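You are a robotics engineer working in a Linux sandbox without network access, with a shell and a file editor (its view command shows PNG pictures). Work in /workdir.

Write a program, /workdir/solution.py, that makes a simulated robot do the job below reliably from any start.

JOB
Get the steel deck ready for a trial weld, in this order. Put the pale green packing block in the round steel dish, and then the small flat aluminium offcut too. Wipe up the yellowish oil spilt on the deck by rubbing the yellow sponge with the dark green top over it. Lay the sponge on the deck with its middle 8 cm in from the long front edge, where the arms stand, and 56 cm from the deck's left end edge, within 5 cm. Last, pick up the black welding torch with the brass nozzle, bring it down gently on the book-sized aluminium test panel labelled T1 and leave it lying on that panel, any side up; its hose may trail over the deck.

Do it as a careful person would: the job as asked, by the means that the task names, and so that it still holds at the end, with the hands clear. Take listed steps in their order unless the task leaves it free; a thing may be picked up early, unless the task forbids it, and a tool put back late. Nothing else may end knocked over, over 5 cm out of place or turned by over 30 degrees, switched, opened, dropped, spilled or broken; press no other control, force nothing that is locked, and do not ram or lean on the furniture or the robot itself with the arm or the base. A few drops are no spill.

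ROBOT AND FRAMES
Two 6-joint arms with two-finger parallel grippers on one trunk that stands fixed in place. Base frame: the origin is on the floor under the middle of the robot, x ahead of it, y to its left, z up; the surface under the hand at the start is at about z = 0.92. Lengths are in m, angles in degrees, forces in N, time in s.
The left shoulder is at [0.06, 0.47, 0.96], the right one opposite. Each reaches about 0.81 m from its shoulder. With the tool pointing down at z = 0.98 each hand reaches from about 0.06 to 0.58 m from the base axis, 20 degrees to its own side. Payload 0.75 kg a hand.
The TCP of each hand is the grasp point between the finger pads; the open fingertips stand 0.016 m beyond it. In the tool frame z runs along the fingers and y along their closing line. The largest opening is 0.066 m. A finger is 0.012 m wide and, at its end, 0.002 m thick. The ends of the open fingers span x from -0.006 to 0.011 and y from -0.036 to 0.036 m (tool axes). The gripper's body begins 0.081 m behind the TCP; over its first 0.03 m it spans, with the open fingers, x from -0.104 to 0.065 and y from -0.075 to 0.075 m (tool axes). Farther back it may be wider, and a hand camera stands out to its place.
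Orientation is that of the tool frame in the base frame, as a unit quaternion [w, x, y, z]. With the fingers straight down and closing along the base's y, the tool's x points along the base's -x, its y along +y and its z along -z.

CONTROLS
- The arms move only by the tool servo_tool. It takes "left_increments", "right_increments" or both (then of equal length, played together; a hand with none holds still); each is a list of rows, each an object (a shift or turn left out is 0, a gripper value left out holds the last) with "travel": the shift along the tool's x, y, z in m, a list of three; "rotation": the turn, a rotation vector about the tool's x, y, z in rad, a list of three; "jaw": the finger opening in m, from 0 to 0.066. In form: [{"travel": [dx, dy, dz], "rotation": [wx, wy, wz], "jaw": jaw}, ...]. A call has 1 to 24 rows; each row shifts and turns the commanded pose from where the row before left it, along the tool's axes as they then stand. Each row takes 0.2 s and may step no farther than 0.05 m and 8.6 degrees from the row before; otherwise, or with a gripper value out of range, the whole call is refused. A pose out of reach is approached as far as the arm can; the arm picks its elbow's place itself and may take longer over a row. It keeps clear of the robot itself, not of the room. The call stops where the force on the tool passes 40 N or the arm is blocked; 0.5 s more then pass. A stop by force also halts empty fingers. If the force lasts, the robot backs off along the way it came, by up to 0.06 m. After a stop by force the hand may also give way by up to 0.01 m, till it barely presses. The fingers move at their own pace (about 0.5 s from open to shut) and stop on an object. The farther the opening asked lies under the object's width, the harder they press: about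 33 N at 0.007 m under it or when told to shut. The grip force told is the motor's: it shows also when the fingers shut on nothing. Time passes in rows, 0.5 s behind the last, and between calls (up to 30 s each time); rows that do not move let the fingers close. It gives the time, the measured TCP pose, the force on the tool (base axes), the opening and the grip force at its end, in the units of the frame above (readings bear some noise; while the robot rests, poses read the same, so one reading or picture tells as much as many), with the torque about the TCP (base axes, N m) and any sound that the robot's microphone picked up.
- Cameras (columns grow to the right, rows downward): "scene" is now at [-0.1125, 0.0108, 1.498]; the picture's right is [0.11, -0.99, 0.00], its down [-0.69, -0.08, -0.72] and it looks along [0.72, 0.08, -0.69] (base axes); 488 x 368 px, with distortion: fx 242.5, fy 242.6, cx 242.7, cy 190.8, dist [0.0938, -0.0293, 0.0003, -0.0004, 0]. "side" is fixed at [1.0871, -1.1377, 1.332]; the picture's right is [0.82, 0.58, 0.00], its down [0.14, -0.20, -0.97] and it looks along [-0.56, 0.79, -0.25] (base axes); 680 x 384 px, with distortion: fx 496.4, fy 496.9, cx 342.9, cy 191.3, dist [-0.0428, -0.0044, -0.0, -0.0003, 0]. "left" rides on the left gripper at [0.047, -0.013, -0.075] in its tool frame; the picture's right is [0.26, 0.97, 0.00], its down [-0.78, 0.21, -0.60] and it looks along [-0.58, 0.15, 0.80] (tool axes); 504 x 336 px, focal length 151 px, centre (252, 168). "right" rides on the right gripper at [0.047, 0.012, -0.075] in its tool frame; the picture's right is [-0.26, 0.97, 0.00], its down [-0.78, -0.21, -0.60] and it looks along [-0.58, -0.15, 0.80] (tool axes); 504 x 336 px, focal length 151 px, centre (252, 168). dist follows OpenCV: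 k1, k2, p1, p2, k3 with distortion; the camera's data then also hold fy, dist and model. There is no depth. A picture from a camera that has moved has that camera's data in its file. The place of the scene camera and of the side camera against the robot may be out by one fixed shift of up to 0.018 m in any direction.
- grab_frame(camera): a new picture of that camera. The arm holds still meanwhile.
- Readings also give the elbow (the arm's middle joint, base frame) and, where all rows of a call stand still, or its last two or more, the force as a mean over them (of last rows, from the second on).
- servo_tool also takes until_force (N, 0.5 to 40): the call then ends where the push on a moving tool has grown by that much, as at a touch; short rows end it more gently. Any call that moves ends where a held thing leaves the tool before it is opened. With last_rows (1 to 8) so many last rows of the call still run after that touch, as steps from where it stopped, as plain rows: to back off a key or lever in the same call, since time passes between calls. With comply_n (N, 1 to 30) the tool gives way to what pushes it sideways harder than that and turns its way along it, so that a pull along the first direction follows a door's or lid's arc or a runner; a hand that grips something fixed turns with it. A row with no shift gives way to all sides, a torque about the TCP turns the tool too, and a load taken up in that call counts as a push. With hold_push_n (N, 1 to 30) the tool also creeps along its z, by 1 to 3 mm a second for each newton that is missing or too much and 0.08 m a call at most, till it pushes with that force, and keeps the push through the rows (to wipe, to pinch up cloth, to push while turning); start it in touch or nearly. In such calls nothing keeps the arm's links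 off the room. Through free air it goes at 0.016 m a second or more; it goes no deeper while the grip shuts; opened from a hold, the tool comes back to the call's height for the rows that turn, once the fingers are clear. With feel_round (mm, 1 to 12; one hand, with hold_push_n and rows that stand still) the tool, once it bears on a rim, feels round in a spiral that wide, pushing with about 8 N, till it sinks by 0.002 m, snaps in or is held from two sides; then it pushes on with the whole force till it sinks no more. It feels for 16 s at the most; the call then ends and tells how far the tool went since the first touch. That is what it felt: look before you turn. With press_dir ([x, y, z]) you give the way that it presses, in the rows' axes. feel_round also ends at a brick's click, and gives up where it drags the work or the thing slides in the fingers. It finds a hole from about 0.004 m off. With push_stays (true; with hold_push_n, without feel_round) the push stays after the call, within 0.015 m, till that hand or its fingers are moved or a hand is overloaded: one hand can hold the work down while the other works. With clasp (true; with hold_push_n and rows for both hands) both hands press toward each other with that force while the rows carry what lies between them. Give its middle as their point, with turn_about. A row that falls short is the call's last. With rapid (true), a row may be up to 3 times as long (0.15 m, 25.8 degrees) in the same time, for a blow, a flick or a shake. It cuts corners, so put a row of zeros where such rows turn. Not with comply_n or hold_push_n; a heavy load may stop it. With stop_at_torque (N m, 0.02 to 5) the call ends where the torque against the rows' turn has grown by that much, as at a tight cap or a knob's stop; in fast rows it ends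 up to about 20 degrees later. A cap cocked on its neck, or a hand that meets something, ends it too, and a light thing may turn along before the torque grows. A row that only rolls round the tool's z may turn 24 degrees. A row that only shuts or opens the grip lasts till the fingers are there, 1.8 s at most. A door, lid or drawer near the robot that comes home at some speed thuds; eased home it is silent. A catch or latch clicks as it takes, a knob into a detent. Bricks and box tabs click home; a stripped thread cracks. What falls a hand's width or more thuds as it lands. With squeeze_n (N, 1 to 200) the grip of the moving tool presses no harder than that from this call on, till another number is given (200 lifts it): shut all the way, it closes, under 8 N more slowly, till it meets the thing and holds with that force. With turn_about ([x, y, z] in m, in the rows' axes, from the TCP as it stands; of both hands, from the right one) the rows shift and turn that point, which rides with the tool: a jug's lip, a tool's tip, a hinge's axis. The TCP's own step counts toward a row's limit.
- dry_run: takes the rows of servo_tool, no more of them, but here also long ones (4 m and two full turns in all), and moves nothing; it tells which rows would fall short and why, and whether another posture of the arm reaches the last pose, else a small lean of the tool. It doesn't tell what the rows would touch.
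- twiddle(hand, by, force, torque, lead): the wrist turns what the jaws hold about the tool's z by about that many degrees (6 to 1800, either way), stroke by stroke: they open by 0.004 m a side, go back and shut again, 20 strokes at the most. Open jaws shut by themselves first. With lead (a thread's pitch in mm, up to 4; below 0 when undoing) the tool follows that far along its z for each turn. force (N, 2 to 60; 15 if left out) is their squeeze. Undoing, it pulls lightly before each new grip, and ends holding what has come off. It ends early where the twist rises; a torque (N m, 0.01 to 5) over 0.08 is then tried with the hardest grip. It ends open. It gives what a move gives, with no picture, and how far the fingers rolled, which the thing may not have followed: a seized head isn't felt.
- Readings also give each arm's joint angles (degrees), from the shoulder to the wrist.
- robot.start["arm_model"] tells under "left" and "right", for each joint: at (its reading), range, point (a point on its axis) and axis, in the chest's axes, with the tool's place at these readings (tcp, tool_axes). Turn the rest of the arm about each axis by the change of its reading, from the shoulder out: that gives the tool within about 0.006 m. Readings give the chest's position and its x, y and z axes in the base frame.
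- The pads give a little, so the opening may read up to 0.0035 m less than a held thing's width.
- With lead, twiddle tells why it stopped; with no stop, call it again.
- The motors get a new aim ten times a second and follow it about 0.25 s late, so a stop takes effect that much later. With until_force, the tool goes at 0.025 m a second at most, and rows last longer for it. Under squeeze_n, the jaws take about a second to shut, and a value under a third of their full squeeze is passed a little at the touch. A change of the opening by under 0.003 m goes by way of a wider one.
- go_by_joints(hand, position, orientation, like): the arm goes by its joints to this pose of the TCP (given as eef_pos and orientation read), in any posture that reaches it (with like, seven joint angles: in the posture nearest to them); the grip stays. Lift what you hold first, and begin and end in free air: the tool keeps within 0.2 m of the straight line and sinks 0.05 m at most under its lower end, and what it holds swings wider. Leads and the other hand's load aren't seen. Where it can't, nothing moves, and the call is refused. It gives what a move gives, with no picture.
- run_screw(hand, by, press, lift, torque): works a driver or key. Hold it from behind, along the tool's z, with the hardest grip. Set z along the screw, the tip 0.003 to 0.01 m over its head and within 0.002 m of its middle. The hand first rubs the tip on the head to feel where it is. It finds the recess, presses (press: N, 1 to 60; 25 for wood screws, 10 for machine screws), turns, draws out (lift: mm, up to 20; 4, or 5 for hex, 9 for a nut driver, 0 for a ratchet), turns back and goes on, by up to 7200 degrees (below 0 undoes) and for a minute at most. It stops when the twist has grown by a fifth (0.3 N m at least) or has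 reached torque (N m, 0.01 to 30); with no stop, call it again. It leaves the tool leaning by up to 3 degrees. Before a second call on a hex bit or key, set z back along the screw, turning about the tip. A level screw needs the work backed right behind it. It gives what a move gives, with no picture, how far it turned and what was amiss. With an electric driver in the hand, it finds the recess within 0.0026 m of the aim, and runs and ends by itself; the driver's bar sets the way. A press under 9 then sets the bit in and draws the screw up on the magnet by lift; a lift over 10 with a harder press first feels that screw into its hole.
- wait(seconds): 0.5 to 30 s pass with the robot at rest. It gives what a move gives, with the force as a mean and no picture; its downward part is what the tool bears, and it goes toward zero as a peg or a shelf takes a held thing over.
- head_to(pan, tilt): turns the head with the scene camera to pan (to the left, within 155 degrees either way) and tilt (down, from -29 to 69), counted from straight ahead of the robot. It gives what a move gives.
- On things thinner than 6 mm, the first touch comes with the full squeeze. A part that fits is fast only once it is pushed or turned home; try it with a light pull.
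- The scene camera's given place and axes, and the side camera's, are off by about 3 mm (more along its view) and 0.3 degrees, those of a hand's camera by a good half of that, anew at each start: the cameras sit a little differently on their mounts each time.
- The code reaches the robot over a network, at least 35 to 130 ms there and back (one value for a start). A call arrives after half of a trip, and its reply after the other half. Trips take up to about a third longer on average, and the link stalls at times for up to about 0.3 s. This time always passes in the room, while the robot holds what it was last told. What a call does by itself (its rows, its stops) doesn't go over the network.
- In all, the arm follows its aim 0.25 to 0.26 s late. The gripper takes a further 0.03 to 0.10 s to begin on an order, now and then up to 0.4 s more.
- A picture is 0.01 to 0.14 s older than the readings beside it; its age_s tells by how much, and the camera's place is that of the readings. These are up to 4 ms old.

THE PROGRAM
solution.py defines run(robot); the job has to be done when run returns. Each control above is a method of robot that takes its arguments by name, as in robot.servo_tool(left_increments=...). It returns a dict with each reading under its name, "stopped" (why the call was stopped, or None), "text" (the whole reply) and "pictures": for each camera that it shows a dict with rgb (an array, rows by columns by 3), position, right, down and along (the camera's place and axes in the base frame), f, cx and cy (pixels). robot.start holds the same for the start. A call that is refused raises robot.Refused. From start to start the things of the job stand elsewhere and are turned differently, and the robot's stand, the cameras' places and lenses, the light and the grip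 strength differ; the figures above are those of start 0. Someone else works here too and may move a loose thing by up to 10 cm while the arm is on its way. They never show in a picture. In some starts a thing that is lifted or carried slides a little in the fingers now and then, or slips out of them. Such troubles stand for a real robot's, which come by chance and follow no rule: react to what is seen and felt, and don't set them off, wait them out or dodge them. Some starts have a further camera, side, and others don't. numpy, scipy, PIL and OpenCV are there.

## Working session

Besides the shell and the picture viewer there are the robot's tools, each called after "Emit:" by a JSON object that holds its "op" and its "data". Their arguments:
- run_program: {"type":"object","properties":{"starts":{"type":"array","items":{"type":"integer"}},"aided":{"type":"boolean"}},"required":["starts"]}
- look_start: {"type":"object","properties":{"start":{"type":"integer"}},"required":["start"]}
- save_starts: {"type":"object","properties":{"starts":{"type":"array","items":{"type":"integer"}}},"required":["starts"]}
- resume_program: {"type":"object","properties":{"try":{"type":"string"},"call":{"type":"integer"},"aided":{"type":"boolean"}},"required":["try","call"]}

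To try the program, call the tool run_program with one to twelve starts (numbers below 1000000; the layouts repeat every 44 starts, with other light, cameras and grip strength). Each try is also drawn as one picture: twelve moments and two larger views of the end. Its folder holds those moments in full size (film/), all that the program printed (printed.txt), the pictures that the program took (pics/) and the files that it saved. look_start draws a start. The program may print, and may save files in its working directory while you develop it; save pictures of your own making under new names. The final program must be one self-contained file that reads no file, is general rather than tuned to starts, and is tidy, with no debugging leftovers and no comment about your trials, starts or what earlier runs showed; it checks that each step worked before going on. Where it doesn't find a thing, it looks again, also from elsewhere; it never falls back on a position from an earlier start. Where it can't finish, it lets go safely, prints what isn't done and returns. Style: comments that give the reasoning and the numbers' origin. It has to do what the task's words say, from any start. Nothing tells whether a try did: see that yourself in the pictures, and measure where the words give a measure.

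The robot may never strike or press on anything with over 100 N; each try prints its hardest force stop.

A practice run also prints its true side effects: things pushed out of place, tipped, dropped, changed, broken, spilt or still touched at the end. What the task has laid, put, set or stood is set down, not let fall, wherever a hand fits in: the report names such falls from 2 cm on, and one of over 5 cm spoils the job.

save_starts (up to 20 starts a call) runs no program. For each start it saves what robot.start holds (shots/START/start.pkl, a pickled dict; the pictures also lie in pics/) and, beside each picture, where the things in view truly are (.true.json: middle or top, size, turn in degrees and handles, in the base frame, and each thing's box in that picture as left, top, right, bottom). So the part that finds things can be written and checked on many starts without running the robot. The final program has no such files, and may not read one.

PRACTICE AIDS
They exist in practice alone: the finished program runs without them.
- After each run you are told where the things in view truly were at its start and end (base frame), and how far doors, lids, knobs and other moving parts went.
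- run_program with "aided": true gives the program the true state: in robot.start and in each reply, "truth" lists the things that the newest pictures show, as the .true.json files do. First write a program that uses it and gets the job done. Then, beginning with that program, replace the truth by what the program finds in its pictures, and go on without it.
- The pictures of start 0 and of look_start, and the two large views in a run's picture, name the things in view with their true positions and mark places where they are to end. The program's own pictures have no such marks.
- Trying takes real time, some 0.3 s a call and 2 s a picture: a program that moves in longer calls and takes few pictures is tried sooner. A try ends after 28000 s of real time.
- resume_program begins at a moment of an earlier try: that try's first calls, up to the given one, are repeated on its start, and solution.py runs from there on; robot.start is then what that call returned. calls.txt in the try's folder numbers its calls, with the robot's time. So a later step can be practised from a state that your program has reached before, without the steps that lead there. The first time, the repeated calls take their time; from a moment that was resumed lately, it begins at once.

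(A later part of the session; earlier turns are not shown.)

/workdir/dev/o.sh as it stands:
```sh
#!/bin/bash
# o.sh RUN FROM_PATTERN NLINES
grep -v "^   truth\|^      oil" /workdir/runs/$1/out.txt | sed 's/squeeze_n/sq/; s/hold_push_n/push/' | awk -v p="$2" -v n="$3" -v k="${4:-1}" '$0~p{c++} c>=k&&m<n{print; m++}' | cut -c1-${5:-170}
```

```bash
cd /workdir; dev/o.sh 018_start104 "> put_in_dish" 150 1 200
```

```text
> put_in_dish block
> survey panel dish block
  #1 2.2 l8  [0.2729, 0.4713, 1.1475] d[3, 1, -2] t[-0.7, 0.5] F[10, 1, 7] e97 j1,108 w=0.0661 g=0.0 
  #2 3.0 l0 {'position': [0.27, 0.47, 1.15]} [0.272, 0.4704, 1.1474] d[2, 0, -3] t[-0.2, 0.6] F[2, 1, 1] e97 j0,108 w=0.0661 g=0.0 
  #3 4.9 r7  [0.274, -0.4713, 1.1476] d[4, -1, -2] t[-0.3, 0.1] F[9, 0, 8] e97 j-0,108 w=0.0661 g=0.0 
  #4 5.7 r0 {'position': [0.27, -0.47, 1.15]} [0.2732, -0.4699, 1.1474] d[3, 0, -3] t[-0.3, 0.3] F[8, 0, 9] e97 j-0,108 w=0.0661 g=0.0 
  #6 PIC 0 scene survey:panel
  #8 PIC 1 scene survey:panel
   known panelP(0.428,-0.126,0.920,78 w150) dishP(0.433,0.265,0.920,0) blockP(0.436,-0.188,0.942,79 w40) spongeP(0.647,0.222,0.920,89 w60) torchP(0.762,-0.261,0.920,-48 w36) nozzleP(0.606,-0.149,0.920
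> take block .
  #9 14.9 r11  [0.4285, -0.2189, 1.044] d[-2, -5, -6] t[-0.8, 0.7] F[-15, -9, -6] e84 j16,76 w=0.0661 g=0.1 
  #10 15.7 r1  [0.4318, -0.2155, 1.0302] d[1, -2, 0] t[-0.2, -0.1] F[3, 1, 7] e86 j16,72 w=0.0661 g=0.0 
> sight right block
  #11 PIC 2 right sight:block
      find_block 0.86 P(0.430,-0.190,0.920,80 w40) [-0.8  0.4] -13.1
      find_block 0.93 P(0.431,-0.189,0.942,80 w40) [0.4 0.2] 7.2
< sight P(0.431,-0.189,0.942,80 w40)
> close_in right G(block right p20 r0 o0) 1.385
  #12 17.0 r2  [0.4282, -0.2074, 1.0073] d[1, -2, 0] t[-0.2, -0.2] F[4, 1, 8] e90 j16,68 w=0.0661 g=0.1 
  #13 17.7 r1  [0.4279, -0.2064, 1.0056] d[1, -2, -1] t[-0.2, -0.2] F[2, 0, 6] e90 j16,68 w=0.0661 g=0.1 
> sight right block
  #14 PIC 3 right sight:block
      find_block 0.82 P(0.428,-0.189,0.920,80 w40) [-0.4  1.8] -15.4
      find_block 0.95 P(0.428,-0.188,0.942,80 w40) [0.3 1.6] 5.6
< sight P(0.428,-0.188,0.942,80 w40)
  #15 19.2 r3  [0.4286, -0.1898, 0.9888] d[0, -1, 1] t[-0.1, -0.2] F[3, 0, 7] e90 j16,65 w=0.0661 g=0.0 
  #16 20.0 r1  [0.4282, -0.1902, 0.9768] d[0, -2, 1] t[-0.3, -0.1] F[2, 0, 6] e92 j16,63 w=0.0661 g=0.1 
  #17 20.7 r1  [0.4286, -0.1898, 0.9704] d[0, -1, 1] t[-0.4, 0.1] F[3, 1, 7] e92 j16,62 w=0.0661 g=0.0 
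  #18 21.5 r1  [0.4287, -0.1891, 0.9661] d[0, -1, 1] t[-0.3, 0.1] F[3, 2, 7] e93 j17,62 w=0.0661 g=0.1 
  #19 22.2 r1  [0.4278, -0.1896, 0.9606] d[-1, -1, -1] t[-0.3, 0.1] F[3, 1, 6] e93 j17,61 w=0.0661 g=0.1 
  #20 23.0 r1  [0.4288, -0.1892, 0.9584] d[0, -1, 1] t[-0.1, -0.1] F[4, 2, 9] e94 j17,60 w=0.0659 g=0.1 
  #21 23.8 r1  [0.4298, -0.1884, 0.9577] d[1, 0, 4] t[0.1, -0.3] F[4, 1, 16] e94 j17,60 w=0.0655 g=0.0 
  #22 24.5 r1  [0.4296, -0.1883, 0.9577] d[1, 0, 0] t[0.2, -0.2] F[-5, -2, 5] e94 j17,60 w=0.0659 g=0.0 
  #23 27.2 r1 {'sq': 8} [0.4301, -0.1897, 0.9575] d[2, -1, 0] t[0.0, -0.2] F[4, 0, 9] e94 j17,60 w=0.0385 g=5.8 
  #24 28.0 r1  [0.4301, -0.1897, 0.9574] d[2, -1, 0] t[0.0, -0.2] F[4, 0, 8] e94 j17,60 w=0.0385 g=5.6 
< take (G(block right p20 r0 o0),6.236)
> stage G(block right p20 r0 o0) (0.072,0.04,0.016) .
> carry G(block right p20 r0 o0) P(0.315,0.040,0.920,90 w40)
  #25 29.8 r4  [0.4263, -0.1906, 0.9718] d[-2, -2, -17] t[-1.3, 1.7] F[-5, -5, -9] e91 j16,65 w=0.0385 g=5.6 
  #26 30.8 r2  [0.4266, -0.1903, 0.9835] d[-2, -2, -23] t[-1.7, 2.4] F[-1, -1, -10] e88 j16,68 w=0.0385 g=6.1 
  #27 35.3 r17  [0.3101, 0.0302, 0.9887] d[-1, -3, -8] t[-0.8, 0.4] F[0, 2, 0] e62 j10,72 w=0.0277 g=0.1 stopped in row 17 (right hand): the held thing left the tool; the commanded pose is now the mea
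<! carry the right hand lost its grip
<! stage the right hand lost its grip
<! put_in_dish the right hand lost its grip
> let_go
  #28 36.7 r1 {'sq': 200} [0.3101, 0.0292, 0.9883] d[0, -1, 0] t[-0.3, 0.2] F[-2, -4, -1] e62 j10,72 w=0.0657 g=0.0 
  #29 38.3 r5  [0.3013, 0.0158, 1.0146] d[1, 2, -19] t[-1.7, 0.8] F[0, -2, -9] e61 j10,77 w=0.0657 g=0.0 
  #30 39.4 r3  [0.2966, 0.0078, 1.0334] d[0, 1, -18] t[-1.7, 0.9] F[-1, -1, -10] e61 j10,79 w=0.0657 g=0.1 
  #31 40.4 r1  [0.2965, 0.0077, 1.0348] d[0, 1, -16] t[-1.7, 0.9] F[-2, -1, -10] e61 j10,79 w=0.0398 g=0.1 
  #32 41.8 r3  [0.2978, -0.0017, 1.0637] d[1, 1, -16] t[-1.6, 0.9] F[-1, -1, -10] e57 j10,84 w=0.0657 g=0.0 
> put_in_dish block
> survey panel dish block
  #33 44.7 r12  [0.2709, -0.4699, 1.1423] d[1, 0, -8] t[1.5, 1.0] F[1, 0, -10] e99 j2,108 w=0.0657 g=0.0 
  #34 45.5 r0 {'position': [0.27, -0.47, 1.15]} [0.2699, -0.4708, 1.1447] d[0, -1, -5] t[0.1, 1.0] F[-5, -1, -10] e98 j0,108 w=0.0657 g=0.0 
  #36 PIC 4 scene survey:panel
   known panelP(0.423,-0.126,0.920,78 w150) dishP(0.430,0.265,0.920,0) spongeP(0.642,0.221,0.920,89 w60) torchP(0.755,-0.262,0.920,-45 w36) nozzleP(0.601,-0.150,0.920,-2 w22) blockP(0.301,0.032,0.920,
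> take block .
  #37 52.3 l12  [0.2977, 0.0518, 1.0454] d[2, 3, -5] t[0.7, 0.3] F[-10, 17, -10] e61 j3,92 w=0.0661 g=0.1 
  #38 53.5 l3  [0.3033, 0.0394, 1.0109] d[2, 1, -1] t[0.3, 0.3] F[2, -2, 6] e64 j3,87 w=0.0661 g=0.1 
> sight left block
  #39 PIC 5 left sight:block
      find_block 0.96 P(0.303,0.035,0.920,89 w40) [ 0.8 -1.3] 0.1
      find_block 0.68 P(0.305,0.033,0.942,89 w40) [-0.3 -2.4] 21.1
< sight P(0.303,0.035,0.920,89 w40)
> close_in left G(block left p5 r0 o0) -1.647
  #40 54.6 l2  [0.304, 0.0401, 0.9841] d[1, 1, -2] t[0.4, 0.2] F[3, -4, 7] e69 j3,82 w=0.0661 g=0.0 
> sight left block
  #41 PIC 6 left sight:block
      find_block 0.97 P(0.302,0.034,0.920,89 w40) [ 0.8 -1.1] -0.2
      find_block 0.68 P(0.304,0.034,0.942,89 w40) [-0.1 -2.1] 21.1
< sight P(0.302,0.034,0.920,89 w40)
  #42 55.9 l3  [0.3045, 0.036, 0.9641] d[2, 2, -1] t[0.3, 0.3] F[1, -2, 6] e71 j3,79 w=0.0661 g=0.0 
  #43 56.7 l1  [0.3035, 0.0356, 0.9625] d[3, 2, -2] t[0.4, 0.3] F[3, -2, 6] e71 j3,79 w=0.0661 g=0.0 
  #44 57.5 l1  [0.3026, 0.0351, 0.9524] d[2, 2, 0] t[0.3, 0.3] F[1, -2, 6] e73 j3,77 w=0.0661 g=0.1 
  #45 58.2 l1  [0.3029, 0.0346, 0.9461] d[2, 1, -1] t[0.4, 0.3] F[2, -2, 6] e73 j3,76 w=0.0661 g=0.1 
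  #46 59.0 l1  [0.303, 0.0343, 0.9423] d[2, 1, -1] t[0.3, 0.3] F[1, -2, 6] e74 j3,75 w=0.0661 g=0.0 
  #47 59.7 l1  [0.3027, 0.0333, 0.9384] d[2, 0, -1] t[0.3, 0.3] F[2, -3, 6] e74 j3,74 w=0.0661 g=0.1 
  #48 60.5 l1  [0.303, 0.0331, 0.9382] d[2, 0, 3] t[0.1, 0.0] F[6, -10, 17] e74 j3,74 w=0.0657 g=0.1 
  #49 61.3 l1  [0.3029, 0.0332, 0.9382] d[2, 0, -1] t[0.1, 0.0] F[-1, 1, 8] e74 j3,74 w=0.0657 g=0.0 
  #50 66.8 l1 {'sq': 8} [0.3025, 0.0332, 0.9382] d[2, 0, -1] t[0.1, -0.1] F[6, -10, 14] e74 j2,74 w=0.0634 g=6.8 
  #51 67.6 l1  [0.3025, 0.0332, 0.9382] d[2, 0, -1] t[0.1, -0.1] F[5, -8, 13] e74 j2,74 w=0.0632 g=6.2 
<! close_in the fingers have a poor hold of the block
<! take the fingers have a poor hold of the block
<! put_in_dish the fingers have a poor hold of the block
> let_go
  #52 68.3 l1  [0.3024, 0.0333, 0.938] d[2, 0, 3] t[-0.3, -0.3] F[8, -11, 17] e75 j3,73 w=0.0632 g=6.1 
  #53 69.1 l1  [0.3024, 0.0333, 0.9381] d[2, 0, -1] t[-0.3, -0.3] F[-4, 7, 4] e75 j3,73 w=0.0632 g=6.6 
  #54 70.3 l1 {'sq': 200} [0.302, 0.0333, 0.9381] d[1, 0, -1] t[-0.2, -0.1] F[2, -7, 4] e75 j3,74 w=0.0661 g=0.1 
  #55 71.8 l5  [0.3012, 0.0348, 0.9682] d[1, 2, -15] t[1.4, 0.9] F[-5, 10, -7] e69 j3,81 w=0.0661 g=0.0 
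  #56 72.8 l2  [0.3016, 0.0344, 0.9805] d[1, 1, -16] t[1.5, 1.0] F[-4, 8, -7] e67 j3,84 w=0.0661 g=0.0 
  #57 73.8 l1  [0.3016, 0.0345, 0.9821] d[1, 1, -15] t[1.6, 0.9] F[-5, 10, -7] e66 j2,84 w=0.04 g=0.0 
  #58 74.7 l2  [0.3015, 0.0354, 1.0076] d[0, 0, -19] t[2.0, 1.0] F[-4, 4, -8] e61 j2,89 w=0.0661 g=0.0 
> put_in_dish block
> survey panel dish block
  #59 75.7 l2  [0.2971, 0.0437, 1.028] d[2, -2, -25] t[2.7, 1.5] F[1, -1, -8] e60 j2,93 w=0.0661 g=0.1 
  #60 78.6 l12  [0.2726, 0.4682, 1.1421] d[3, -2, -8] t[-0.1, 1.8] F[3, 0, -8] e98 j0,108 w=0.0661 g=0.1 
  #61 79.4 l0 {'position': [0.27, 0.47, 1.15]} [0.2724, 0.4699, 1.1423] d[2, 0, -8] t[-0.1, 1.7] F[2, -1, -7] e98 j0,108 w=0.0661 g=0.2 
  #63 PIC 7 scene survey:panel
   known panelP(0.423,-0.125,0.920,78 w150) dishP(0.430,0.265,0.920,0) spongeP(0.643,0.222,0.920,89 w60) torchP(0.758,-0.260,0.920,-48 w36) nozzleP(0.602,-0.149,0.920,-3 w22) blockP(0.302,0.034,0.920,
> take block .
  #64 86.5 l12  [0.2976, 0.0538, 1.0448] d[1, 4, -5] t[0.6, 0.1] F[-10, 18, -9] e62 j3,92 w=0.0661 g=0.0 
  #65 87.6 l3  [0.3033, 0.0416, 1.0097] d[1, 2, -2] t[0.5, 0.2] F[2, -2, 6] e65 j3,87 w=0.0661 g=0.0 
> sight left block
  #66 PIC 8 left sight:block
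      find_block 0.96 P(0.303,0.036,0.920,89 w40) [ 1.6 -0.9] 0.3
      find_block 0.67 P(0.304,0.035,0.942,89 w40) [ 0.5 -1.7] 21.3
< sight P(0.303,0.036,0.920,89 w40)
> close_in left G(block left p5 r0 o0) -1.655
  #67 88.8 l2  [0.3024, 0.0417, 0.9835] d[0, 1, -3] t[0.6, 0.1] F[3, -4, 6] e70 j2,82 w=0.0661 g=0.0 
> sight left block
  #68 PIC 9 left sight:block
      find_block 0.97 P(0.303,0.034,0.920,89 w40) [ 0.8 -1.1] 0.0
      find_block 0.68 P(0.304,0.034,0.942,89 w40) [-0.1 -2.4] 21.2
< sight P(0.303,0.034,0.920,89 w40)
  #69 90.1 l3  [0.303, 0.0361, 0.9634] d[0, 2, -1] t[0.4, 0.0] F[2, -2, 6] e71 j2,78 w=0.0661 g=0.1 
  #70 90.9 l1  [0.3032, 0.0349, 0.9509] d[1, 0, -2] t[0.4, 0.0] F[1, -3, 5] e73 j2,76 w=0.0661 g=0.2 
  #71 91.7 l1  [0.303, 0.0355, 0.9463] d[0, 1, -2] t[0.5, 0.0] F[3, -2, 6] e73 j2,76 w=0.0661 g=0.1 
  #72 92.4 l1  [0.3028, 0.0358, 0.9427] d[0, 1, -2] t[0.4, 0.0] F[1, -3, 7] e74 j2,75 w=0.0661 g=0.2 
  #73 93.2 l1  [0.3026, 0.0352, 0.9384] d[0, 1, -2] t[0.5, 0.1] F[1, -3, 10] e75 j2,74 w=0.0661 g=0.0 
  #74 93.9 l1  [0.303, 0.035, 0.9383] d[0, 1, 2] t[0.3, -0.1] F[2, -4, 18] e75 j2,74 w=0.0655 g=0.0 
  #75 94.7 l1  [0.3029, 0.0351, 0.9383] d[0, 1, -2] t[0.3, -0.1] F[-5, 6, 5] e75 j2,74 w=0.0655 g=0.0 
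  #76 100.2 l1 {'sq': 8} [0.3031, 0.0351, 0.9383] d[1, 1, -2] t[0.3, -0.1] F[0, 0, 8] e75 j2,74 w=0.0644 g=6.2 
  #77 101.0 l1  [0.3031, 0.0351, 0.9383] d[1, 1, -2] t[0.2, 0.0] F[-1, 0, 8] e75 j2,74 w=0.0644 g=6.3 
<! close_in the fingers have a poor hold of the block
<! take the fingers have a poor hold of the block
<! put_in_dish the fingers have a poor hold of the block
> let_go
  #78 101.7 l1  [0.3031, 0.0351, 0.9383] d[1, 1, 2] t[0.2, 0.0] F[4, -8, 16] e75 j2,74 w=0.0644 g=6.2 
  #79 102.5 l1  [0.3031, 0.0351, 0.9383] d[1, 1, -2] t[0.2, 0.0] F[-2, 1, 8] e75 j2,74 w=0.0644 g=5.6 
  #80 104.2 l1 {'sq': 200} [0.3031, 0.0346, 0.9384] d[1, 0, -2] t[0.1, -0.1] F[5, -9, 4] e75 j3,74 w=0.0661 g=0.1 
  #81 105.8 l5  [0.3021, 0.0365, 0.967] d[0, 2, -17] t[1.8, 0.8] F[-5, 10, -7] e69 j2,82 w=0.0661 g=0.0 
  #82 106.7 l2  [0.3022, 0.0356, 0.9817] d[0, 1, -18] t[1.8, 1.0] F[-5, 8, -7] e66 j2,84 w=0.0661 g=0.1 
  #83 107.7 l1  [0.3022, 0.0355, 0.9821] d[0, 1, -18] t[1.8, 1.0] F[-1, 2, -4] e66 j2,84 w=0.04 g=0.0 
  #84 108.8 l3  [0.3028, 0.0352, 1.0104] d[0, -1, -19] t[1.8, 1.0] F[-5, 8, -8] e61 j2,90 w=0.0661 g=0.1 
> put_in_dish block
> survey panel dish block
  #85 109.8 l2  [0.2978, 0.0445, 1.0256] d[1, -3, -28] t[2.5, 1.3] F[3, -4, -5] e61 j2,92 w=0.0661 g=0.0 
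  #86 110.6 l1  [0.2954, 0.0492, 1.0343] d[2, -3, -27] t[2.7, 1.4] F[3, -3, -7] e61 j2,94 w=0.0661 g=0.0 
  #87 113.6 l12  [0.272, 0.4659, 1.1403] d[2, -4, -10] t[0.0, 1.9] F[3, -1, -7] e98 j0,108 w=0.0661 g=0.0 
  #88 114.3 l0 {'position': [0.27, 0.47, 1.15]} [0.2725, 0.4686, 1.1429] d[3, -1, -7] t[-0.1, 1.5] F[0, -2, -8] e98 j0,108 w=0.0661 g=0.0 
  #90 PIC 10 scene survey:panel
   known panelP(0.424,-0.124,0.920,78 w150) dishP(0.430,0.268,0.920,0) spongeP(0.643,0.224,0.920,89 w60) torchP(0.759,-0.259,0.920,-48 w36) nozzleP(0.602,-0.147,0.920,-3 w22) blockP(0.303,0.035,0.920,
> take block .
  #91 121.5 l12  [0.2973, 0.0535, 1.0449] d[0, 3, -5] t[0.8, 0.1] F[-10, 17, -8] e62 j2,92 w=0.0661 g=0.0 
  #92 122.7 l3  [0.3029, 0.0419, 1.0106] d[0, 1, -1] t[0.5, -0.1] F[1, -2, 6] e65 j2,87 w=0.0661 g=0.0 
> sight left block
  #93 PIC 11 left sight:block
      find_block 0.96 P(0.304,0.035,0.920,89 w40) [ 0.7 -1.7] 0.1
      find_block 0.67 P(0.306,0.033,0.942,89 w40) [-0.6 -3.2] 20.8
< sight P(0.304,0.035,0.920,89 w40)
```

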